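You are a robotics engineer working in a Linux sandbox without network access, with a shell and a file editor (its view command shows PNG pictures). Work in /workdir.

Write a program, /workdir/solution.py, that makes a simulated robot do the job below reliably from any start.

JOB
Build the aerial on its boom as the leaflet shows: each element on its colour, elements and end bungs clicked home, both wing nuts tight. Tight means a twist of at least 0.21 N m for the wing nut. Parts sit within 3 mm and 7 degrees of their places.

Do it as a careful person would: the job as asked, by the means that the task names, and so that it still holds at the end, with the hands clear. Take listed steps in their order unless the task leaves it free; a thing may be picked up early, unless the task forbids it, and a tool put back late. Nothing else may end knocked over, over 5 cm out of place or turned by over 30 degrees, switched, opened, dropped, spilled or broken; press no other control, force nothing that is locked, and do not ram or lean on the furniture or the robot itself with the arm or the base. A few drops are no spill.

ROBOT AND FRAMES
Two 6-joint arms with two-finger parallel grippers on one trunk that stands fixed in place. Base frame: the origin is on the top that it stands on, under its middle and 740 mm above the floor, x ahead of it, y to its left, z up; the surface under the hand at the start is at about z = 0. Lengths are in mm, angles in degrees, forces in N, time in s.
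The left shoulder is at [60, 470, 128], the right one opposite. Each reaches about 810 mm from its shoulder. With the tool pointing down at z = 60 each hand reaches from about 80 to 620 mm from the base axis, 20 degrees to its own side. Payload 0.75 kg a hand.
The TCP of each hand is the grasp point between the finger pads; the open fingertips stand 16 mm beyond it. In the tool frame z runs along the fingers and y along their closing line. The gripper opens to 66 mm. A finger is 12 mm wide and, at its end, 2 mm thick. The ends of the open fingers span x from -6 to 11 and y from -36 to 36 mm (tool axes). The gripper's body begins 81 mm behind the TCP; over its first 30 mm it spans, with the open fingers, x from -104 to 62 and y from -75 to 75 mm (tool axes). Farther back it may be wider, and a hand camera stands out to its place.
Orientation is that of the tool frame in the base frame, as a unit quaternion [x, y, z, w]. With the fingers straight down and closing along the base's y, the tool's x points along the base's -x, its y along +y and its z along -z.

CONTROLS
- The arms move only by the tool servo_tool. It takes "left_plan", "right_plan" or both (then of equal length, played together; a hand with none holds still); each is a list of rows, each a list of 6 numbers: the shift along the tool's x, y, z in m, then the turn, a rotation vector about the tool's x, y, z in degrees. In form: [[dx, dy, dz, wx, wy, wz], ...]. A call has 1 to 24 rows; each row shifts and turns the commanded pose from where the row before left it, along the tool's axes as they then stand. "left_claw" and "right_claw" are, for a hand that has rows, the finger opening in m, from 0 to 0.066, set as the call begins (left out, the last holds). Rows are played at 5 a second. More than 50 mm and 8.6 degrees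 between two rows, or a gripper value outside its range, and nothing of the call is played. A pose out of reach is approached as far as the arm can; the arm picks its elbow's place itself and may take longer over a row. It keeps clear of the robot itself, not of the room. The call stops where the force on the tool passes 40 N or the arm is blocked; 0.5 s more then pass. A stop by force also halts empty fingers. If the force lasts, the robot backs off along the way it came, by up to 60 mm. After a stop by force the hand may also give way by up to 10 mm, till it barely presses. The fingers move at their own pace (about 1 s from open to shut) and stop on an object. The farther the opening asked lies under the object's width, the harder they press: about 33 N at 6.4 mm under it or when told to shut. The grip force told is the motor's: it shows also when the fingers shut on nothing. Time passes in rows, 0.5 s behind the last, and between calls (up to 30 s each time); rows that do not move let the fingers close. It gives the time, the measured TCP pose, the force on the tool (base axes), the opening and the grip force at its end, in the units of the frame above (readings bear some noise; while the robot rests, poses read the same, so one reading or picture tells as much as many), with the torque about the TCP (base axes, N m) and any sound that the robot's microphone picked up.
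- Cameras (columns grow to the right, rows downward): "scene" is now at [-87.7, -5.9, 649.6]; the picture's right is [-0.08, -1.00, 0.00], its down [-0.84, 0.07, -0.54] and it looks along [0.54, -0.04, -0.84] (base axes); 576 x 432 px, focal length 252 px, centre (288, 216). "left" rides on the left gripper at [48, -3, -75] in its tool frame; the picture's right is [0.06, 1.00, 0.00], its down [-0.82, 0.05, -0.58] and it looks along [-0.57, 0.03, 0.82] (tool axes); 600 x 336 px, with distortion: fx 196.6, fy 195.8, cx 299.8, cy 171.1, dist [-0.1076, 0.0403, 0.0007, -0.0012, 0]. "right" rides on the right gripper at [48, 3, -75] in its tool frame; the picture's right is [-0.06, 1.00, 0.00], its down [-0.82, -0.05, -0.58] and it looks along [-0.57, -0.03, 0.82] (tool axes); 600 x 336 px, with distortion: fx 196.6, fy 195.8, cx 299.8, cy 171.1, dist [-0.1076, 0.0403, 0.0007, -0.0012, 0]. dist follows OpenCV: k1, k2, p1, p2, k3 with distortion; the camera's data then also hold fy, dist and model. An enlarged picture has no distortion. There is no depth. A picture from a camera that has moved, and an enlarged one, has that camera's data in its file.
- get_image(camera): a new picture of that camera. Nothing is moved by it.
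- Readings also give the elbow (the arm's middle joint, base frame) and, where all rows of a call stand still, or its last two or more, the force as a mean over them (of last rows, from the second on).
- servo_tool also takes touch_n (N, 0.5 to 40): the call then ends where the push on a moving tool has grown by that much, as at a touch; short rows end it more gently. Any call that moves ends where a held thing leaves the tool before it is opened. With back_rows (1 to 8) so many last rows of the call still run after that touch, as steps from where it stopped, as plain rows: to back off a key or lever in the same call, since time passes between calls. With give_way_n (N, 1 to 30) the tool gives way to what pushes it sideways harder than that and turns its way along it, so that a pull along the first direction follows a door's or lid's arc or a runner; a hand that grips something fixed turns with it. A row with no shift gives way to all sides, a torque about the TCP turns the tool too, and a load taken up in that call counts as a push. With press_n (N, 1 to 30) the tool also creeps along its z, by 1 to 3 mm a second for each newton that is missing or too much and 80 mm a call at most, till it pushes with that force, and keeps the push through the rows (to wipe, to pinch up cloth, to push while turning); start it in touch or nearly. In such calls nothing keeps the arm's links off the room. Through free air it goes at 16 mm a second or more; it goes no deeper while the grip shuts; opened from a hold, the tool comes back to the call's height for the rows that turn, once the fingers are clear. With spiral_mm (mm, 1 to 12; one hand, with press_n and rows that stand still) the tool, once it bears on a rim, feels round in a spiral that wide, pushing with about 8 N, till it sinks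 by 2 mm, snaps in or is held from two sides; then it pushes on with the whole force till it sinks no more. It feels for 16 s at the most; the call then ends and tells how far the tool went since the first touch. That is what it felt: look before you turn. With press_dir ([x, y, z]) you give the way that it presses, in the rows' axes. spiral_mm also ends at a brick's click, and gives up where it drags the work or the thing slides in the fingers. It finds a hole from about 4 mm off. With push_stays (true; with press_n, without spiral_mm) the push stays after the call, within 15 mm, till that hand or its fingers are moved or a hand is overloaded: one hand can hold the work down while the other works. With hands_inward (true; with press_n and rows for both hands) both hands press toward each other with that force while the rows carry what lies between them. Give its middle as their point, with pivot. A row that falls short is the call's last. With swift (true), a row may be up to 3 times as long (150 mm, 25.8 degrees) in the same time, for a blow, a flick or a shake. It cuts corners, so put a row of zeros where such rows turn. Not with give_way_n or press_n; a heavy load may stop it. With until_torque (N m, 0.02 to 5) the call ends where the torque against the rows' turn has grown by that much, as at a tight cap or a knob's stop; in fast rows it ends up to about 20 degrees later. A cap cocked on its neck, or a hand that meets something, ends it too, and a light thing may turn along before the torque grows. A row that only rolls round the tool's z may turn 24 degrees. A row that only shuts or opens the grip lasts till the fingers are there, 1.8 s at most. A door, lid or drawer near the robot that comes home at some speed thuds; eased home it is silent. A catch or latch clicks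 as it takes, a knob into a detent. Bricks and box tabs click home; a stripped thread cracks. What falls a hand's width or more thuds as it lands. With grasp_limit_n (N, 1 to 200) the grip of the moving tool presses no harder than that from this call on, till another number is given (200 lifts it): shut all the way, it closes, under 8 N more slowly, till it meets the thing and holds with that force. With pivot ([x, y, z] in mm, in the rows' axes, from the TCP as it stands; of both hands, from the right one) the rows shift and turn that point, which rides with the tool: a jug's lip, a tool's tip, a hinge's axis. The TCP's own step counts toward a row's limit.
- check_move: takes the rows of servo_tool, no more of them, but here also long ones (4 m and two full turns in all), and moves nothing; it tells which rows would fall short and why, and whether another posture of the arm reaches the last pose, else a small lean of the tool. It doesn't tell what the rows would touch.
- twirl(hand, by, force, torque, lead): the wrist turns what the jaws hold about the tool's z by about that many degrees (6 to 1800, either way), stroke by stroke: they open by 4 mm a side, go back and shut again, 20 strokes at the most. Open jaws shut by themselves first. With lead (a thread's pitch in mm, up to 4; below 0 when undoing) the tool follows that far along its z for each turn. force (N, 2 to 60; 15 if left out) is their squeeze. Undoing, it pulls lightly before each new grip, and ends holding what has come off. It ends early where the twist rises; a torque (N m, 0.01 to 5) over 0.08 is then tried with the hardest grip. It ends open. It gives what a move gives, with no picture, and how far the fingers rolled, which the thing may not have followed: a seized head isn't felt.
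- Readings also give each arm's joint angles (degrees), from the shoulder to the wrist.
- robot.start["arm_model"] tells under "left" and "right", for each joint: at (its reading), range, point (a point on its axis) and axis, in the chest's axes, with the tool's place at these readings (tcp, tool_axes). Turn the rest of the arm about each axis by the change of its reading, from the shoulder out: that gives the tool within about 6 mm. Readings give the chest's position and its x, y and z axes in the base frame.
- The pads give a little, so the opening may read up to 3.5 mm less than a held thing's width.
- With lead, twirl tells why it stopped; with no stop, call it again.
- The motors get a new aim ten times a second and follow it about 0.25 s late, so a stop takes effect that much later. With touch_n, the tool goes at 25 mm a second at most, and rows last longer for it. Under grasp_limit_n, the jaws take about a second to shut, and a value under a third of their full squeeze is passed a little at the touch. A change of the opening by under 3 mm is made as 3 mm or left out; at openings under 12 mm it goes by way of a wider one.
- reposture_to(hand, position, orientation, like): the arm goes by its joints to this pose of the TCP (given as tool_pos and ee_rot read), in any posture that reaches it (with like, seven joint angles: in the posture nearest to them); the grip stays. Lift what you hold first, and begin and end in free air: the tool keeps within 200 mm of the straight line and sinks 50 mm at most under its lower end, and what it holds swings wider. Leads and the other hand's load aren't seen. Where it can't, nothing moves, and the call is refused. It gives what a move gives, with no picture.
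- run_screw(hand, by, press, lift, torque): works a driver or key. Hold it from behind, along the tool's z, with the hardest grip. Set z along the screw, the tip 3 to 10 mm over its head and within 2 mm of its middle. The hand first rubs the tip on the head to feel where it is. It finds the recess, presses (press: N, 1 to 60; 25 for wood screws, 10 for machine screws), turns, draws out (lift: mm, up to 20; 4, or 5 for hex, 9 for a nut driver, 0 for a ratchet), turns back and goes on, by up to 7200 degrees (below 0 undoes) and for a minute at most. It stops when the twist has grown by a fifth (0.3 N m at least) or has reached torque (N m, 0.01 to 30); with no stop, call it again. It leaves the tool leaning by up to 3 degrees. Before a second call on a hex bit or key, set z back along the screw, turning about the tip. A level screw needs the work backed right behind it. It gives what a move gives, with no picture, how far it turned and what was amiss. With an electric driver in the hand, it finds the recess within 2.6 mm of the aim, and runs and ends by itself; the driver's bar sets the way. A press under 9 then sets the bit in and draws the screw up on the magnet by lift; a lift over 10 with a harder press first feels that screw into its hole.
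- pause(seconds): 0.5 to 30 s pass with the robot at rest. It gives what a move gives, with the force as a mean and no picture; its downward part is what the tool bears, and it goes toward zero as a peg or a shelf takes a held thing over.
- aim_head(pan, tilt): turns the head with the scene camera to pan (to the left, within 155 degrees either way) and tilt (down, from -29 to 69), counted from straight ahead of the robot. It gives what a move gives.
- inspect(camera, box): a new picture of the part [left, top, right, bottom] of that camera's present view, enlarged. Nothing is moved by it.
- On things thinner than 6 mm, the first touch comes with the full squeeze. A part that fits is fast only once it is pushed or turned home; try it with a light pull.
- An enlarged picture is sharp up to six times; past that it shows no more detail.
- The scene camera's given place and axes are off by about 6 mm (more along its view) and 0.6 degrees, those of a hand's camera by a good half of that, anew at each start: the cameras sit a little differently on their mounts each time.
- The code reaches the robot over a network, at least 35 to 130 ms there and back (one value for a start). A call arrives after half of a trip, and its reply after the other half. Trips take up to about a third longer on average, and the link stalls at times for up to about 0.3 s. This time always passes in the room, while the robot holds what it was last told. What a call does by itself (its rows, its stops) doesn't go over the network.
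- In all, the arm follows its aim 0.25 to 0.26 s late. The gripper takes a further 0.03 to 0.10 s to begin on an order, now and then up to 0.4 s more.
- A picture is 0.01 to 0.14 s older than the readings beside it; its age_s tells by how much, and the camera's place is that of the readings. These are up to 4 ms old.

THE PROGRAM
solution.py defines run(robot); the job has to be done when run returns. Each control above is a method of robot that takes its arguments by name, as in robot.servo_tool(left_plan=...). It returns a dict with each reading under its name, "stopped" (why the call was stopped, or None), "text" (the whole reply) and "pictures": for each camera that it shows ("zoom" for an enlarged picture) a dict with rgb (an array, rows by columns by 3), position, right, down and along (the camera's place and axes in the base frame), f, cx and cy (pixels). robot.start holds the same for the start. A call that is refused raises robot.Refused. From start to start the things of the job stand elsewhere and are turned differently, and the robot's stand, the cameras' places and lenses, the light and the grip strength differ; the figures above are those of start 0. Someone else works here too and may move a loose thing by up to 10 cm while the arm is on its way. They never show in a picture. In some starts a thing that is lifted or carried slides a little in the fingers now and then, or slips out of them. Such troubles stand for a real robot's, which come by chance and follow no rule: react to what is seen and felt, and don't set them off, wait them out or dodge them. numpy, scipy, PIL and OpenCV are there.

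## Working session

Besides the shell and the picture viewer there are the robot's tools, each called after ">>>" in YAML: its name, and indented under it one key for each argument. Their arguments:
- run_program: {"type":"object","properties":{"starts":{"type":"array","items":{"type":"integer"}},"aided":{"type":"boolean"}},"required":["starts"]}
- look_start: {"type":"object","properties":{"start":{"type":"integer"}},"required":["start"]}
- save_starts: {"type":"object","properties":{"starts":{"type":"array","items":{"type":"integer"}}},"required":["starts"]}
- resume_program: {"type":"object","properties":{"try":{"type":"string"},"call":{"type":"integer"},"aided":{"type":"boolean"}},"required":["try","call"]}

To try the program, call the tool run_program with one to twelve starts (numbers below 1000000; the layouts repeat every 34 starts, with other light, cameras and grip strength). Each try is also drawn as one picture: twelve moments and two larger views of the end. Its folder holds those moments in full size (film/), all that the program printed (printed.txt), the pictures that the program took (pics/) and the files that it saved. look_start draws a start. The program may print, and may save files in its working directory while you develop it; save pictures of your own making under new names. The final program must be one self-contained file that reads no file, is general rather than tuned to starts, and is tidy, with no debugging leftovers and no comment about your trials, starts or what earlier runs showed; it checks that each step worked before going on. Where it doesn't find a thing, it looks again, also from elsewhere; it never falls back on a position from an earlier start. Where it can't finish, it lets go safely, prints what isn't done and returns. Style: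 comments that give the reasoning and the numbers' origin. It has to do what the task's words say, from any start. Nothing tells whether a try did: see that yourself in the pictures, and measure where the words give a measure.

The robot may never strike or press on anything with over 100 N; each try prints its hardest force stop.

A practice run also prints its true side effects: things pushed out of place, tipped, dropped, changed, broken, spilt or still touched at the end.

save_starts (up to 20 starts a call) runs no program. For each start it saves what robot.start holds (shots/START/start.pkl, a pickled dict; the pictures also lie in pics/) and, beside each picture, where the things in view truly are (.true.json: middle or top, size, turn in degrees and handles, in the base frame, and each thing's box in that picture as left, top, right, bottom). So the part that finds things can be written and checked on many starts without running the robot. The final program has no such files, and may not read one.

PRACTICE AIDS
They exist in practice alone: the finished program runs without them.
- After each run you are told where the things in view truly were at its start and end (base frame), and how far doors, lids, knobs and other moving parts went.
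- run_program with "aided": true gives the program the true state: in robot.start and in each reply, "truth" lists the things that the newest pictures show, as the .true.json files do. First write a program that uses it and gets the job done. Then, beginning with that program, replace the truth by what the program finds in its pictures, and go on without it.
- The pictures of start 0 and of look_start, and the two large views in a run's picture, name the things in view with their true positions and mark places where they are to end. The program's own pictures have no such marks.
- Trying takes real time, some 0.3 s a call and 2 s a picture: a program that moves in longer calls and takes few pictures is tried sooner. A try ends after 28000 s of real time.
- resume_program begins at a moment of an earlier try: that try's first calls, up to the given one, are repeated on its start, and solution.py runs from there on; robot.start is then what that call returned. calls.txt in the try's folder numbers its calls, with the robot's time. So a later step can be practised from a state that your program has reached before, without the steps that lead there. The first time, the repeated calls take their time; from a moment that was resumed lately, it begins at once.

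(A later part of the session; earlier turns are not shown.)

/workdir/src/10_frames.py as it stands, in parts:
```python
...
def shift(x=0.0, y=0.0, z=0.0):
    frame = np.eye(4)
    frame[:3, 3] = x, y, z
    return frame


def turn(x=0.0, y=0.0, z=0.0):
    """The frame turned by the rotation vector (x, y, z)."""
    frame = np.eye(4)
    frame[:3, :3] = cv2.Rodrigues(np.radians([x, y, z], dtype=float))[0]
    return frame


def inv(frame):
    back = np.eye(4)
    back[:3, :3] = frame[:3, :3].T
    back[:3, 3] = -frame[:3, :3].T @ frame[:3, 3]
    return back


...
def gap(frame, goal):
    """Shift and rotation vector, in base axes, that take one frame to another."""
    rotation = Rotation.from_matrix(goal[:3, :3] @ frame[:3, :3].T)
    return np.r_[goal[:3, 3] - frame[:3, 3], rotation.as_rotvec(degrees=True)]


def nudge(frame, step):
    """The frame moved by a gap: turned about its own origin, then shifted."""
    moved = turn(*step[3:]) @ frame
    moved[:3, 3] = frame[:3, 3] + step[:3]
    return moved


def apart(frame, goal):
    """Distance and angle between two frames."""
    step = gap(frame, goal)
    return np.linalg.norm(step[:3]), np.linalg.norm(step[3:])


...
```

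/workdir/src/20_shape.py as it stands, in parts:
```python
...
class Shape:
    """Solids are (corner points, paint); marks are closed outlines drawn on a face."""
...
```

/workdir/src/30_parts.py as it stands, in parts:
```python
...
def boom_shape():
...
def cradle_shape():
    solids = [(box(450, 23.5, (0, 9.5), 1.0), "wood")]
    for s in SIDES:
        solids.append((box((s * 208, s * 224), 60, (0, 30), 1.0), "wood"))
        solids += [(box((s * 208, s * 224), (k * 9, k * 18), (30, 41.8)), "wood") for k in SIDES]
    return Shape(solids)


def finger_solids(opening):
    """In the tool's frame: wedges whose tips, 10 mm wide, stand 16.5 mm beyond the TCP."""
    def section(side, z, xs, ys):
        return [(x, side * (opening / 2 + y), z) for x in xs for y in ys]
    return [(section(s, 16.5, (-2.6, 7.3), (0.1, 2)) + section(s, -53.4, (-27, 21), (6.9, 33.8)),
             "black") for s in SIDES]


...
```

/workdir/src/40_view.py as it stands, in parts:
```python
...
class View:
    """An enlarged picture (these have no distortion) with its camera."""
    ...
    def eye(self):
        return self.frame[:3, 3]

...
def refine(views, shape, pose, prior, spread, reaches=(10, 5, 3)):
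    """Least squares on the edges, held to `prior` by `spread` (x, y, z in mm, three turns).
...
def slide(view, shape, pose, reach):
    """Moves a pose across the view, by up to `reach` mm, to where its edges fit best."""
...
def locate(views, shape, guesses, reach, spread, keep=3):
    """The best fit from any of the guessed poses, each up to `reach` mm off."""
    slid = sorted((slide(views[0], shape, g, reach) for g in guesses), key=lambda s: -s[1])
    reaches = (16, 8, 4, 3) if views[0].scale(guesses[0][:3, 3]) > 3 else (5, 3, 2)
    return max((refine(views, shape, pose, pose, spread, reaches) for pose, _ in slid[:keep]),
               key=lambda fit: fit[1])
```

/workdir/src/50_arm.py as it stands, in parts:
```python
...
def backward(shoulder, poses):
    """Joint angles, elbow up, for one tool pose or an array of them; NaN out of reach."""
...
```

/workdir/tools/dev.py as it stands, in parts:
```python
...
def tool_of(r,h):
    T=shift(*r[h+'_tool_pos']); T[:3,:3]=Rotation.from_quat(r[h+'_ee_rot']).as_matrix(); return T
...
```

>>> run_program:
  starts: [16,17]
  aided: true

```text
start 16: the program ran to its end; ended at 1454 s after 535 calls; force stops 0; side effects: none; picture: runs/012_start16/film.png
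truly, at the start (base frame, mm): loop dipole middle [166.0, 268.0, 9.0], turned -4.0 degrees; brass matching block middle [469.0, 215.0, 9.0], turned 87.0 degrees; orange rain cover middle [156.0, -302.0, 11.0], turned -71.0 degrees; three-rod reflector middle [493.0, 352.0, 42.0], turned -72.0 degrees; red element middle [463.0, -505.0, 9.0], turned -105.0 degrees; yellow element middle [362.0, -303.0, 12.0], turned -93.0 degrees; green element middle [595.0, -321.0, 9.0], turned 13.0 degrees; blue element middle [236.0, -508.0, 9.0], turned 9.0 degrees; white element middle [439.0, -384.0, 9.0], turned 68.0 degrees; wing nut middle [318.0, -162.0, 7.0], turned -38.0 degrees; wing nut middle [103.0, -97.0, 7.0], turned -141.0 degrees; black end bung middle [250.0, 110.0, 12.0], turned -123.0 degrees; black end bung middle [202.0, -23.0, 12.0], turned -108.0 degrees; aerial boom middle [378.0, -10.0, 56.0], turned -90.0 degrees; leaflet middle [656.0, 30.0, 133.0], turned -94.0 degrees
truly, at the end (base frame, mm): loop dipole middle [166.0, 268.0, 9.0], turned -4.0 degrees; brass matching block middle [469.0, 215.0, 9.0], turned 87.0 degrees; orange rain cover middle [156.0, -302.0, 11.0], turned -71.0 degrees; three-rod reflector middle [493.0, 352.0, 42.0], turned -72.0 degrees; red element middle [463.0, -505.0, 9.0], turned -105.0 degrees; yellow element middle [362.0, -303.0, 12.0], turned -93.0 degrees; green element middle [595.0, -321.0, 9.0], turned 13.0 degrees; blue element middle [236.0, -508.0, 9.0], turned 9.0 degrees; white element middle [439.0, -384.0, 9.0], turned 68.0 degrees; wing nut middle [318.0, -162.0, 7.0], turned -38.0 degrees; wing nut middle [103.0, -97.0, 7.0], turned -141.0 degrees; black end bung middle [250.0, 110.0, 12.0], turned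 -123.0 degrees; black end bung middle [202.0, -23.0, 12.0], turned -108.0 degrees

start 17: the program ran to its end; ended at 1427 s after 535 calls; force stops 0; side effects: none; picture: runs/012_start17/film.png
truly, at the start (base frame, mm): loop dipole middle [337.0, 283.0, 9.0], turned 91.0 degrees; brass matching block middle [178.0, -251.0, 9.0], turned -174.0 degrees; orange rain cover middle [172.0, -322.0, 11.0], turned 95.0 degrees; three-rod reflector middle [299.0, 116.0, 42.0], turned -4.0 degrees; red element middle [353.0, -502.0, 9.0], turned 83.0 degrees; yellow element middle [457.0, -407.0, 9.0], turned -75.0 degrees; green element middle [502.0, -148.0, 9.0], turned 172.0 degrees; blue element middle [349.0, -637.0, 9.0], turned -27.0 degrees; white element middle [449.0, -210.0, 9.0], turned -3.0 degrees; wing nut middle [163.0, -103.0, 7.0], turned -45.0 degrees; wing nut middle [310.0, -216.0, 7.0], turned 102.0 degrees; black end bung middle [273.0, -94.0, 12.0], turned -111.0 degrees; black end bung middle [206.0, -49.0, 12.0], turned -95.0 degrees; aerial boom middle [378.0, -110.0, 56.0], turned -90.0 degrees; leaflet middle [680.0, -120.0, 133.0], turned -90.0 degrees
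truly, at the end (base frame, mm): loop dipole middle [337.0, 283.0, 9.0], turned 91.0 degrees; brass matching block middle [178.0, -251.0, 9.0], turned -174.0 degrees; orange rain cover middle [172.0, -322.0, 11.0], turned 95.0 degrees; three-rod reflector middle [299.0, 116.0, 42.0], turned -4.0 degrees; red element middle [353.0, -502.0, 9.0], turned 83.0 degrees; yellow element middle [457.0, -407.0, 9.0], turned -75.0 degrees; green element middle [502.0, -148.0, 9.0], turned 172.0 degrees; blue element middle [349.0, -637.0, 9.0], turned -27.0 degrees; white element middle [449.0, -210.0, 9.0], turned -3.0 degrees; wing nut middle [163.0, -103.0, 7.0], turned -45.0 degrees; wing nut middle [310.0, -216.0, 7.0], turned 102.0 degrees; black end bung middle [273.0, -94.0, 12.0], turned -111.0 degrees; black end bung middle [206.0, -49.0, 12.0], turned -95.0 degrees; tool block middle [368.0, 770.0, 35.0], turned 0.0 degrees
```

```bash
cd /workdir && cat > exp/m5.py <<'EOF'
exec(open('/workdir/tools/dev.py').read())
BOOM=boom_shape(); CR=cradle_shape()
def load(run):
    L,boom,start=pickle.load(open(f'/workdir/runs/{run}/log.pkl','rb')); out={}
    for side in('left','right'):
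        nominal=inv(tool_of(start,side))@View(start['pictures'][side]).frame
        ms=[]
        for tag,s,z,read,w,F in L:
            if s!=side or tag!='finger': continue
            v=View(z); v.frame=nominal.copy(); sh=Shape(finger_solids(w))
            T,sup=max((refine([v],sh,slide(v,sh,shift(*(np.array([-.57,0,.82])*k)),8)[0],np.eye(4),[4,4,4,.3,.3,.3],(16,8,4,3)) for k in(-5,0,5)),key=lambda a:a[1])
            print(side,w,gap(np.eye(4),T),round(sup,2)); ms.append(gap(np.eye(4),T))
        mount=inv(nudge(np.eye(4),np.mean(ms,0)))@nominal
        D=[]
        for tag,s,z,read,w,F in L:
            if s!=side or tag=='finger': continue
            v=View(z); r=v.frame@inv(nominal); D.append(dict(tag=tag,v=v,read=r,r2=read,w=w))
        out[side]=(mount,D)
    return boom,out
def see(d,mount,tool,boom,wide,shape=None):
    shape=shape or BOOM
    v=d['v']; v.frame=tool@mount; v.blockers=[(Shape(finger_solids(d['w'])),tool,1.5),(CR,boom,0.)]
    c=tool[:3,3]
    if wide:
        g=[shift(*c)@turn(z=a)@shift(*-c)@boom for a in(-4.5,-3,-1.5,0,1.5,3,4.5)]
        p,s=locate([v],shape,g,18,[10,10,10,3,3,3])
    else: p,s=refine([v],shape,boom,boom,[6,6,6,2,2,2],(12,6,3))
    d['pose']=p; d['sup']=s; d['true']=boom@inv(p)@tool
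if __name__=='__main__':
  for run in('012_start16','012_start17'):
    boom,out=load(run)
    for side,(mount,D) in out.items():
        sh=np.array([60,470 if side=='left' else -470,128.1])
        for d in D:
            see(d,mount,d['read'],boom,True); d['q']=backward(sh,d['read'])
            print(d['tag'].ljust(7),round(d['sup'],2),d['q'].round(),gap(d['read'],d['true']),backward(sh,d['true'])-d['q'], round(apart(d['read'],d['r2'])[0],1))
    for side,(mount,D) in out.items():
        for d in D: d['v'].slopes={}; d['v'].blockers=[]
    pickle.dump((boom,out),open(f'/workdir/runs/{run}/fit.pkl','wb'))
EOF
time python3 exp/m5.py > /tmp/o.txt; head -130 /tmp/o.txt
```

```text
left 20.2 [ 0.52  1.44 -2.57  0.23 -0.11  0.14] 0.75
left 40.3 [ 0.32  1.46 -1.99  0.21 -0.17  0.15] 0.81
left 65.9 [ 0.44  1.43 -2.15  0.09 -0.24  0.12] 0.9
right 19.4 [ 0.38 -3.22  3.19 -0.07  0.25 -0.08] 0.7
right 39.6 [ 0.13 -3.27  3.93 -0.1   0.32 -0.15] 0.79
right 65.5 [ 0.14 -3.25  4.12  0.04  0.26 -0.07] 0.88
boom    0.77 [-50.  33.  61.   0.  86. -22.] [ 1.3   3.19  1.53 -1.23  1.55 -4.54] [ 1.09 -0.3   0.25 -1.92  0.21  5.8 ] 0.8
back+1  0.73 [-50.  33.  61.  -0.  86. -22.] [ 1.33  2.83  1.25 -1.13  1.7  -4.53] [ 1.1  -0.05 -0.12 -2.    0.53  5.76] 0.7
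back-1  0.76 [-50.  32.  62.   0.  86. -22.] [ 4.82 -2.12 13.54  0.25  5.13 -4.25] [  1.66   4.57 -10.36  -3.64   9.49   5.67] 0.6
boom    0.69 [-56.  46.  41.  -0.  94. 163.] [ 2.2   0.44  4.4  -0.81  1.25 -4.59] [ 0.73  0.6  -1.93 -1.43  1.45  5.19] 2.0
boom    0.78 [ -70.   37.   65.   39.   89. -108.] [-0.64  3.84  1.46  1.48  3.19 -3.6 ] [ 0.63 -1.32  1.25 -1.68 -0.81  5.25] 1.0
boom    0.68 [-34.  30.  76. -41.  78. 102.] [ 4.81  3.63  5.5  -2.1  -1.9  -3.46] [ 0.86  0.28 -1.28 -0.4   1.56  4.51] 2.1
back+1  0.72 [-34.  32.  76. -41.  78. 103.] [ 4.89  4.06  4.96 -2.39 -1.68 -3.34] [ 0.98  0.25 -1.02 -0.63  1.47  4.72] 2.3
back-1  0.69 [-34.  31.  76. -41.  78. 102.] [ 4.72  3.48  5.26 -2.16 -1.85 -3.44] [ 0.84  0.28 -1.23 -0.4   1.51  4.52] 2.1
boom    0.79 [-41.  16.  90.  -0.  74.  -6.] [-0.21  0.68  2.13  0.08  0.88 -4.21] [ 0.31  0.27 -0.82 -0.57  1.31  4.65] 1.0
boom    0.65 [-53.  20.  92. -25.  32.  37.] [ 2.67  4.51  3.46  0.48 -1.66 -3.05] [ 0.92 -0.46  0.01 -1.57  1.15  5.38] 1.3
boom    0.67 [-56.  40.  50.  -0.  90. 140.] [ 1.84  0.93  3.32 -1.02  0.88 -4.44] [ 0.69 -0.21 -0.25 -1.27  0.19  5.12] 2.4
back+1  0.66 [-56.  40.  49.  -0.  91. 141.] [ 1.57  0.75  3.17 -1.02  0.82 -4.43] [ 0.65 -0.25 -0.14 -1.25  0.07  5.06] 2.5
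back-1  0.62 [-56.  39.  49.  -0.  91. 140.] [ 0.7  -4.36 10.21  2.87 -0.69 -5.36] [-1.    3.91 -9.01  2.21  7.04  4.61] 2.3
boom    0.67 [-48.  29.  66.   0.  85. -62.] [-0.31  3.17  1.86 -1.24  1.2  -4.48] [ 0.92 -0.66  0.75 -1.73 -0.13  5.55] 0.4
boom    0.91 [ -39.   12.   93.   -0.   75. -123.] [-0.72 -2.29  1.77 -0.04  0.66 -4.24] [-0.09  0.41 -0.92 -0.48  1.04  4.27] 1.5
boom    0.7 [-54.  31.  75. -28.  40.  44.] [ 3.12  3.32  2.62 -0.41 -2.08 -3.22] [ 0.82 -0.36  0.4  -2.    0.25  5.92] 1.6
back+1  0.69 [-53.  32.  76. -28.  40.  44.] [ 3.08  3.35  2.81 -0.29 -2.07 -3.16] [ 0.77 -0.37  0.33 -1.68  0.33  5.59] 1.6
back-1  0.71 [-54.  31.  76. -28.  40.  44.] [ 2.91  3.2   2.81 -0.26 -2.27 -3.17] [ 0.71 -0.4   0.4  -1.56  0.17  5.58] 1.6
boom    0.91 [-45.  25.  74.   0.  80.  -8.] [ 0.8  -0.21  6.75  0.19  1.75 -4.3 ] [ 0.52  0.99 -2.9  -1.12  3.32  4.94] 1.0
boom    0.62 [-45.  37.  66. -40.  64.  79.] [ 3.79  3.05  5.62 -1.09 -2.51 -3.64] [ 0.62  0.01 -1.04 -0.01  1.39  4.42] 2.1
boom    0.79 [-45.  23.  75.   0.  81. -73.] [ 5.66 -0.21  5.23 -1.7   4.99 -4.47] [ 2.39  2.74 -5.23 -4.58  5.24  7.2 ] 0.8
back+1  0.78 [-45.  24.  75.  -0.  81. -73.] [ 5.35  0.56  4.38 -1.93  5.22 -4.45] [ 2.5   2.61 -4.85 -4.77  5.04  7.4 ] 0.3
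back-1  0.79 [-45.  23.  76.  -0.  81. -73.] [ 6.05  0.6   5.01 -1.97  5.31 -4.49] [ 2.65  2.73 -5.14 -4.95  5.26  7.53] 0.3
boom    0.89 [-40.  17.  86.  -0.  76. -68.] [ 5.75  0.76  1.98 -1.51  5.55 -4.36] [ 2.57  3.13 -4.96 -4.53  5.55  7.67] 0.7
boom    0.89 [ -39.   13.   90.   -0.   75. -114.] [-2.36 -2.75  2.13  0.35 -0.03 -4.27] [-0.6   0.03 -0.46  0.24  0.63  3.61] 1.2
boom    0.31 [ -57.   35.   67.   29.  105. -133.] [-0.64 -4.64  2.16  0.25  2.1   0.07] [ 0.16  1.53 -3.21 -1.04  2.47  1.88] 1.5
back+1  0.39 [ -57.   36.   68.   29.  105. -132.] [-3.83 -5.04  1.92  0.59  2.06 -2.55] [-0.7   0.42 -1.06 -0.12  0.94  3.07] 1.6
back-1  0.82 [ -57.   34.   68.   29.  105. -133.] [-3.58 -4.18  1.46  0.67  2.33 -2.99] [-0.61  0.31 -0.79 -0.13  0.74  3.56] 1.4
boom    0.91 [ -42.   16.   86.   -0.   77. -124.] [-1.59 -2.31  1.26  0.09  0.27 -4.31] [-0.29  0.21 -0.56 -0.17  0.63  4.05] 1.3
boom    0.61 [-52.  30.  67.  -0.  83. 148.] [ 1.27  0.96  2.14 -1.19  0.78 -4.33] [ 0.74 -0.35  0.2  -1.4  -0.22  5.23] 2.2
boom    0.82 [ -69.   21.   91.   42.   73. -105.] [-2.5   5.9  -0.42  1.6   1.15 -3.82] [ 0.17 -1.79  2.64 -0.1  -1.84  3.76] 0.4
back+1  0.83 [ -69.   22.   91.   42.   72. -105.] [-3.04  5.74 -0.83  1.63  0.7  -3.88] [-0.08 -1.74  2.92  0.5  -1.93  3.13] 0.6
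back-1  0.61 [ -70.   21.   91.   42.   73. -105.] [-0.36  4.59 -1.34  2.18  1.58 -3.07] [ 0.42 -0.76  1.16 -0.59 -0.69  4.27] 0.4
boom    0.8 [-37.  12.  91.   0.  76. -66.] [-0.18 -1.53  1.98  0.21  1.52 -4.05] [ 0.18  0.95 -1.73 -0.76  2.15  4.38] 0.5
boom    0.78 [-43.  19.  83.   0.  78. -25.] [ 0.16  0.61  2.05 -0.23  1.19 -4.23] [ 0.51  0.37 -0.97 -1.    1.36  4.93] 0.5
boom    0.71 [-69.  20.  91.  39.  43. -65.] [ 3.03  5.38  2.79  2.27  1.4  -2.94] [ 1.43 -0.71 -0.5  -4.86  0.53  8.25] 0.8
back+1  0.71 [-69.  22.  91.  39.  43. -65.] [ 2.49  5.32  2.89  2.17  1.24 -3.01] [ 1.31 -0.8  -0.25 -4.42  0.36  7.9 ] 0.6
back-1  0.7 [-69.  21.  91.  40.  43. -66.] [ 3.17  5.15  2.82  2.27  1.52 -2.96] [ 1.48 -0.68 -0.59 -5.07  0.53  8.48] 0.6
boom    0.77 [-72.  26.  83.  43.  70. -97.] [ 0.69  5.16  1.76  2.14  2.72 -3.4 ] [ 1.06 -1.2   0.6  -2.53 -0.55  6.34] 0.4
boom    0.75 [-48.  18.  82.  -0.  78. 142.] [ 1.86  0.01  1.69 -0.71  1.09 -4.3 ] [ 0.78  0.37 -0.88 -1.38  0.8   5.32] 2.5
boom    0.75 [-49.  20.  81.  -0.  79. 107.] [-8.43 -1.65 -0.02  0.34 -6.   -4.42] [-3.08 -3.21  5.1   5.01 -5.42  0.08] 2.4
back+1  0.73 [-49.  21.  81.  -0.  78. 106.] [-8.42 -2.25  0.8   0.68 -6.51 -4.45] [-3.4  -3.18  4.98  5.71 -5.34 -0.47] 2.2
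back-1  0.75 [-49.  20.  81.   0.  79. 107.] [-2.96 -1.52  1.48  0.12 -2.4  -4.41] [-1.23 -1.22  1.62  1.91 -1.89  2.78] 2.4
boom    0.79 [-54.  45.  41.  -0.  94.  20.] [ 0.08  3.33  2.11 -0.97 -0.18 -4.61] [ 0.35 -1.98  3.23 -0.4  -2.12  4.95] 2.0
boom    0.84 [-37.  15.  88.  -0.  77. -31.] [ 7.25 -1.09  0.68  0.3   5.68 -4.18] [ 1.79  4.52 -6.7  -2.91  7.13  6.34] 0.4
boom    0.65 [-40.  33.  72. -42.  68.  88.] [ 3.61  2.29  4.39 -1.7  -2.4  -3.45] [ 0.64  0.03 -0.66 -0.5   0.88  4.78] 2.2
back+1  0.65 [-40.  34.  72. -42.  68.  88.] [ 3.13  2.37  4.56 -1.82 -2.61 -3.42] [ 0.58 -0.21 -0.29 -0.48  0.56  4.94] 1.9
back-1  0.65 [-40.  33.  72. -42.  68.  88.] [ 3.85  2.67  4.67 -1.71 -2.12 -3.47] [ 0.74  0.15 -0.87 -0.59  1.23  4.68] 2.0
boom    0.87 [ -50.   30.   65.   -0.   85. -128.] [-0.34  2.18  0.01 -1.36  0.87 -4.4 ] [ 0.75 -0.75  1.27 -1.55 -0.91  5.31] 1.4
boom    0.92 [ -45.   17.   86.   -0.   76. -155.] [-1.77 -2.36  2.5  -0.33 -0.38 -4.34] [-0.37 -0.36  0.05 -0.03 -0.19  3.98] 1.7
boom    0.79 [-48.  27.  73.   0.  80.   4.] [ 0.36  4.42  9.45  1.13  1.83 -4.07] [ 0.61  0.6  -2.79 -0.55  4.28  4.74] 1.5
back+1  0.79 [-48.  28.  73.   0.  80.   4.] [ 0.43  4.26  9.66  1.22  2.04 -4.01] [ 0.61  0.76 -3.07 -0.56  4.61  4.7 ] 1.2
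back-1  0.79 [-48.  27.  73.  -0.  80.   4.] [ 3.17  1.61  5.78  0.88  3.31 -4.11] [ 1.12  2.27 -4.79 -1.74  5.52  5.38] 1.0
boom    0.73 [-57.  45.  44.  -0.  92.  74.] [-2.08  1.53  3.62  0.31 -3.59 -4.59] [-1.25 -2.82  4.54  3.19 -3.48  3.24] 2.3
boom    0.61 [-50.  26.  75.  -0.  79. 152.] [ 0.97  0.89  2.03 -1.02  0.66 -4.28] [ 0.66 -0.3   0.1  -1.22 -0.08  5.16] 2.0
boom    0.7 [-56.  45.  45.  -0.  91. 142.] [ 1.69  0.47  3.69 -0.84  0.62 -4.44] [ 0.5  -0.15 -0.42 -0.91  0.28  4.94] 2.3
back+1  0.7 [-56.  43.  46.  -0.  91. 142.] [ 1.49  0.64  3.14 -0.95  0.42 -4.43] [ 0.49 -0.46  0.24 -0.9  -0.28  4.9 ] 2.3
back-1  0.67 [-56.  42.  46.  -0.  91. 142.] [ 1.76  0.91  3.91 -0.78  0.62 -4.52] [ 0.6  -0.15 -0.45 -1.08  0.37  5.07] 2.1
boom    0.79 [ -60.   25.   83.   34.   93. -125.] [-4.61 -0.34  0.96  0.68  2.1  -3.27] [-0.45 -0.86  0.97 -0.37 -0.48  3.46] 1.3
boom    0.83 [-53.  37.  56.  -0.  87.  38.] [ 2.18  2.89  3.04 -0.65  1.12 -4.48] [ 0.86 -0.09 -0.4  -1.28  0.73  5.39] 2.1
boom    0.75 [ 43.  21.  81.   0.  77. -11.] [ 7.03 -5.05 -5.89  0.85  0.65  2.36] [-1.54  0.56  0.29  1.13 -0.9  -4.17] 1.6
back+1  0.74 [ 44.  22.  82.  -0.  77. -10.] [ 7.48 -4.47 -6.09  0.99  1.11  2.53] [-1.67  0.88 -0.18  1.46 -0.51 -4.56] 1.5
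back-1  0.75 [ 43.  20.  82.   0.  77. -11.] [ 8.17 -5.18 -6.88  1.1   1.22  2.43] [-1.9   0.93 -0.08  1.69 -0.61 -4.71] 1.6
boom    0.48 [34. 12. 96.  0. 71. 60.] [ 1.46 -2.97 -2.01 -0.25 -1.29  2.76] [-0.03 -0.54  1.19 -0.93 -1.6  -2.48] 0.7
boom    0.71 [47. 26. 71. -0. 82. 84.] [ 1.   -2.    1.27 -2.46 -2.23  1.59] [ 1.12 -0.   -0.17 -3.33  0.48 -0.07] 1.1
boom    0.76 [ 40.  35.  66.  41.  74. -90.] [-1.86  1.43 -5.82 -3.48 -2.25  2.36] [ 1.39  1.23 -2.78 -4.54  1.73  1.23] 2.5
back+1  0.74 [ 40.  37.  66.  41.  75. -89.] [-2.13  1.07 -5.66 -3.44 -2.38  2.4 ] [ 1.41  1.05 -2.51 -4.55  1.54  1.09] 2.7
back-1  0.75 [ 40.  35.  67.  41.  74. -89.] [-2.11  1.37 -6.03 -3.42 -2.28  2.32] [ 1.4   1.12 -2.5  -4.48  1.52  1.12] 2.7
boom    0.86 [ 69.  47.  48. -23.  50.  36.] [ 1.12  1.1   1.99 -2.47 -1.88  0.87] [ 0.48  1.55 -3.36 -1.44  3.12 -1.97] 1.5
boom    0.69 [ 48.  23.  78.   0.  79. -80.] [ 1.14 -1.97 -2.82 -1.17 -3.58  1.28] [ 1.22 -1.07  2.31 -3.55 -2.72  0.7 ] 2.5
boom    0.53 [34. 12. 95. -0. 73. 63.] [  7.15  -4.04 -13.53   1.71   1.85   2.93] [-2.22  1.9   0.02  2.61 -1.16 -5.95] 0.8
back+1  0.51 [34. 13. 95. -0. 73. 63.] [  6.63  -1.6  -12.33   1.48   1.9    2.97] [-1.76  2.1  -0.55  2.31 -0.69 -5.48] 0.7
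back-1  0.52 [34. 12. 95. -0. 73. 63.] [  6.75  -2.44 -12.92   1.75   1.72   2.92] [-1.96  1.88 -0.09  2.52 -1.19 -5.67] 0.7
boom    0.78 [ 52.  50.  43.  33.  64. -59.] [ 1.69 -3.85  3.97 -2.52 -3.12  1.42] [ 0.55  0.02 -2.06 -4.27  2.16  0.53] 2.4
boom    0.75 [ 48.  22.  77.  -0.  80. -77.] [ 0.54 -1.72 -3.87 -1.05 -3.75  1.25] [ 1.31 -1.24  2.79 -3.61 -3.22  0.81] 3.1
boom    0.83 [54. nan nan nan nan nan] [ 1.21 -1.48 -3.59 -3.18 -0.23 -0.07] [0.53  nan  nan  nan  nan  nan] 1.7
back+1  0.84 [ 54.  48.  37.  -0.  96. 117.] [ 3.63  0.97 -1.83 -3.35 -0.46  0.74] [  0.58   5.99 -11.    -2.38   7.45  -0.66] 1.3
back-1  0.84 [ 54.  47.  34.  -0.  98. 117.] [ 3.99  0.78 -1.2  -3.09 -0.35  0.53] [  0.46   7.19 -13.55  -2.18   8.66  -0.7 ] 1.5
boom    0.73 [ 69.  29.  76. -32.  43.  52.] [ 2.04  3.77  3.34 -2.15 -1.54  1.7 ] [ 0.24  1.02 -2.36 -0.26  1.93 -3.14] 1.4
boom    0.65 [41. 17. 85.  0. 77. 14.] [ 2.38 -3.    1.08 -2.77 -1.68  1.93] [ 0.95  0.28 -0.58 -3.25  0.87 -0.34] 0.9
boom    0.81 [ 50.  30.  69.  -0.  81. 154.] [ 1.61  0.32  0.83 -2.68 -2.23  1.53] [ 1.25  0.75 -1.33 -3.45  1.28  0.18] 2.5
back+1  0.8 [ 50.  30.  69.   0.  81. 154.] [ 0.95  0.4   0.83 -2.72 -2.72  1.49] [ 1.48  0.46 -0.85 -3.86  0.81  0.57] 2.4
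back-1  0.81 [ 50.  29.  70.  -0.  81. 154.] [ 1.95  0.08  0.82 -2.71 -2.02  1.58] [ 1.15  0.86 -1.51 -3.31  1.48  0.02] 2.4
boom    0.61 [37. 15. 91.  0. 74. 72.] [-0.88 -6.37  1.87 -0.43 -2.66  2.47] [ 0.28 -2.12  2.75 -2.   -2.51 -1.61] 0.8
boom    0.63 [ 43.  17.  90.   0.  73. -49.] [  6.03  -2.17 -15.65   4.3   -0.1    2.54] [-2.24 -0.27  3.67  3.54 -6.14 -6.09] 2.7
boom    0.83 [ 51.  32.  62.   0.  86. -45.] [ 8.2  -0.09  0.13 -2.66  0.68  1.33] [-0.27  3.47 -5.95 -1.17  4.96 -1.59] 2.5
back+1  0.83 [ 51.  32.  63.   0.  86. -45.] [ 5.34 -0.38  0.2  -2.58 -1.04  1.39] [ 0.46  1.88 -3.22 -2.44  2.7  -0.78] 2.4
back-1  0.83 [ 51.  31.  62.   0.  86. -45.] [ 6.7  -0.32  0.22 -2.44 -0.47  1.27] [ 0.14  2.34 -4.   -1.9   3.25 -1.11] 2.7
boom    0.75 [52. 43. 45. -0. 92. 96.] [ 1.31  0.21  0.67 -2.72 -2.11  0.9 ] [ 1.12  1.37 -2.56 -3.33  2.08  0.05] 1.1
boom    0.77 [  30.   26.   82.   41.   78. -105.] [-3.73  0.08 -5.11 -3.3  -2.25  2.56] [ 1.6   0.09 -0.85 -4.21  0.18  0.59] 2.7
boom    0.7 [38. 14. 90.  0. 76. 20.] [ 2.15 -2.73  0.91 -3.14 -1.61  1.96] [ 1.16  0.39 -0.68 -3.55  1.   -0.  ] 0.8
back+1  0.69 [38. 15. 90. -0. 75. 20.] [ 2.64 -2.89  0.69 -3.07 -1.28  2.07] [ 0.99  0.59 -0.93 -3.3   1.27 -0.25] 0.4
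back-1  0.69 [38. 14. 91.  0. 75. 20.] [ 2.22 -2.52  1.07 -3.15 -1.56  2.  ] [ 1.17  0.44 -0.78 -3.53  1.08  0.01] 1.0
boom    0.57 [ 61.   2. 120. -48.  35.  77.] [ 5.04  2.63  5.63 -1.8   0.19  3.07] [-1.11  0.03 -1.7   3.66 -0.02 -7.92] 1.5
boom    0.77 [  53.   34.   60.   -0.   86. -137.] [ 2.79  1.79  0.75 -2.79 -2.17  1.33] [ 1.19  1.57 -2.79 -3.41  2.17  0.03] 3.3
boom    0.76 [  52.   32.   63.   -0.   86. -161.] [ 2.53  1.28  1.04 -2.77 -2.13  1.36] [ 1.18  1.36 -2.43 -3.37  2.01 -0.01] 3.0
back+1  0.77 [  52.   32.   63.   -0.   86. -161.] [ 2.6   1.3   0.85 -2.68 -2.11  1.31] [ 1.15  1.33 -2.34 -3.3   1.89 -0.01] 3.1
back-1  0.74 [  52.   31.   63.   -0.   86. -161.] [ 2.54  1.01  0.97 -2.66 -2.15  1.25] [ 1.15  1.23 -2.2  -3.32  1.8   0.02] 2.9
boom    0.64 [42. 17. 85. -0. 77. 82.] [ 1.46 -4.65  0.23 -1.22 -1.75  2.16] [ 0.35 -0.74  1.1  -2.11 -0.88 -1.33] 0.8
boom    0.73 [ 71.  39.  64. -41.  81. 100.] [ 3.67  4.26  8.49 -1.98 -1.08  1.41] [ 0.26  1.19 -3.02 -1.5   2.   -2.82] 1.2
boom    0.81 [  58.   -4.  129.  -46.   26. -113.] [ 2.4   5.38  3.54 -2.23 -0.62  2.65] [ 0.04  0.68 -1.88  2.65  1.14 -6.19] 3.0
back+1  0.81 [  58.   -3.  129.  -47.   26. -112.] [ 2.32  5.5   3.48 -2.25 -0.6   2.67] [ 0.06  0.67 -1.89  2.82  1.14 -6.37] 3.3
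back-1  0.8 [  58.   -4.  129.  -46.   26. -113.] [ 2.32  5.28  3.63 -2.28 -0.6   2.63] [ 0.07  0.65 -1.89  2.75  1.22 -6.28] 3.1
boom    0.78 [ 53.  12. 105.  16.  24. -22.] [-3.42  2.95 -1.91 -3.32 -1.69  2.33] [ 1.24  0.69 -1.59 -5.79  2.37  2.55] 1.8
boom    0.85 [ 55.  43.  44.   0.  93. -43.] [ 7.19 -0.55 -0.48 -1.56  0.54  0.89] [-0.46  3.45 -6.26 -0.5   4.39 -1.4 ] 2.3
boom    0.77 [ 50.  31.  64.  -0.  85. 106.] [ 1.64 -0.48  0.74 -2.88 -1.98  1.38] [ 1.15  0.91 -1.61 -3.37  1.66  0.02] 1.5
back+1  0.75 [ 50.  31.  65.  -0.  84. 106.] [ 1.13 -0.13  0.76 -2.89 -2.3   1.37] [ 1.32  0.75 -1.32 -3.62  1.38  0.25] 1.4
back-1  0.78 [ 50.  30.  65.  -0.  84. 106.] [ 1.85 -0.41  0.65 -2.94 -1.88  1.36] [ 1.12  1.03 -1.8  -3.33  1.83 -0.01] 1.5
boom    0.75 [  34.   33.   74.   41.   79. -103.] [-2.65  0.45 -5.27 -3.33 -2.34  2.52] [ 1.52  0.49 -1.54 -4.34  0.7   0.75] 2.6
boom    0.26 [ 67.  16.  98. -42.  72. 107.] [ 6.89  0.93  6.92 -0.14 -0.48  2.12] [-0.66 -0.68 -0.2  -0.82 -1.   -2.39] 1.3
boom    0.18 [ 62.  28.  79. -35.  92. 121.] [ 2.23  4.07  4.36 -0.52 -0.13  2.42] [ 0.37 -0.04 -0.59 -1.01 -0.25 -2.11] 1.9
back+1  0.12 [ 62.  28.  80. -36.  93. 121.] [ 1.08 -2.13  0.94 -0.76 -0.94 -0.19] [ 0.11  0.04  0.28 -1.    0.32  0.58] 1.8
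back-1  0.1 [ 62.  27.  80. -36.  92. 121.] [-3.64 -1.88 -0.44 -0.96 -0.75 -2.99] [ 0.26  0.96 -0.96  0.04  2.4   2.52] 1.5
boom    0.81 [ 46.  18.  85.   0.  76. -68.] [ 4.   -1.31 -2.87 -1.58 -1.61  1.78] [ 0.52  0.47 -0.13 -2.31 -0.35 -0.72] 3.0
boom    0.77 [ 46.  22.  77.  -0.  80. 130.] [ 3.36 -3.05 -0.48 -1.46 -0.51  1.64] [ 0.03  0.52 -0.71 -1.4   0.87 -1.38] 2.4
boom    0.2 [ 58.  29.  78. -32.  97. 129.] [ 4.81 -6.56 -2.12  0.51 -0.53 -0.27] [-0.88 -0.75  1.58 -0.32 -1.58  0.37] 1.9
back+1  0.21 [ 58.  30.  78. -32.  97. 129.] [ 4.47 -5.   -0.76 -0.11 -0.2  -0.51] [-0.77 -0.11  0.43 -0.3  -0.37  0.03] 1.9
back-1  0.16 [ 58.  28.  79. -32.  97. 129.] [-1.8  -7.54 -1.48  0.84  0.79 -3.35] [-1.18 -0.47  0.6   1.93  0.53  1.73] 2.2
boom    0.59 [ 43.  18.  87.   0.  74. -45.] [  6.24  -3.79 -16.77   5.14  -0.36   2.58] [-2.62 -0.92  4.94  4.13 -7.48 -6.71] 2.4
boom    0.73 [52. 41. 49.  0. 91. 92.] [ 1.04 -0.41  0.83 -2.46 -2.42  1.05] [ 1.15  0.57 -1.11 -3.42  1.01  0.04] 1.0
left 19.6 [-1.28  0.23  3.47  0.03  0.13  0.2 ] 0.62
left 39.4 [-0.86  0.2   2.67  0.05  0.1   0.21] 0.74
left 65.5 [-0.89  0.22  2.91 -0.01  0.08  0.19] 0.86
right 20.4 [-0.47  1.73  0.1  -0.08  0.19 -0.33] 0.72
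real	1m10.444s
user	1m45.489s
sys	0m7.051s
```

```bash
cd /workdir && python3 - <<'EOF'
exec(open('/workdir/tools/dev.py').read())
for run in('012_start16','012_start17'):
  L,boom,start=pickle.load(open(f'/workdir/runs/{run}/log.pkl','rb'))
  for side in('left','right'):
    A=[];b=[];Rs=[]
    for tag,s,z,read,w,F in L:
        if s!=side: continue
        v=View(z); A.append(np.c_[read[:3,:3],np.eye(3)]); b.append(v.eye-read[:3,3]); Rs.append((read,v.frame))
    x=np.linalg.lstsq(np.vstack(A),np.hstack(b),rcond=None)[0]; r=(np.vstack(A)@x-np.hstack(b)).reshape(-1,3)
    M=[inv(a)@c for a,c in Rs]; e=np.array([gap(M[0],m)[3:] for m in M])
    print(run,side,x,r.std(0),abs(r).max(0),e.std(0),'start',(inv(tool_of(start,side))@View(start['pictures'][side]).frame)[:3,3],start['chest position'])
EOF
```

```text
012_start16 left [ 47.97  -2.87 -74.66  -0.37   1.24   0.42] [0.17 0.16 0.28] [0.42 0.33 1.39] [0.07 0.08 0.05] start [ 48.15  -1.6  -75.13] [0.1, 0.0, 127.9]
012_start16 right [ 47.97   2.86 -74.69   1.06  -1.09  -0.19] [0.14 0.18 0.15] [0.35 0.54 0.41] [0.07 0.08 0.04] start [ 46.69   1.99 -74.85] [0.1, 0.0, 127.9]
012_start17 left [ 47.96  -2.86 -74.63  -1.02  -0.09   0.35] [0.13 0.16 0.19] [0.31 0.43 0.96] [0.06 0.06 0.05] start [ 48.85  -3.05 -75.04] [-0.3, -0.0, 127.8]
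012_start17 right [ 47.96   2.88 -74.71   0.99   0.56  -0.17] [0.18 0.19 0.18] [0.41 0.51 0.66] [0.06 0.06 0.05] start [ 47.19   3.5  -74.35] [-0.3, -0.0, 127.8]
```

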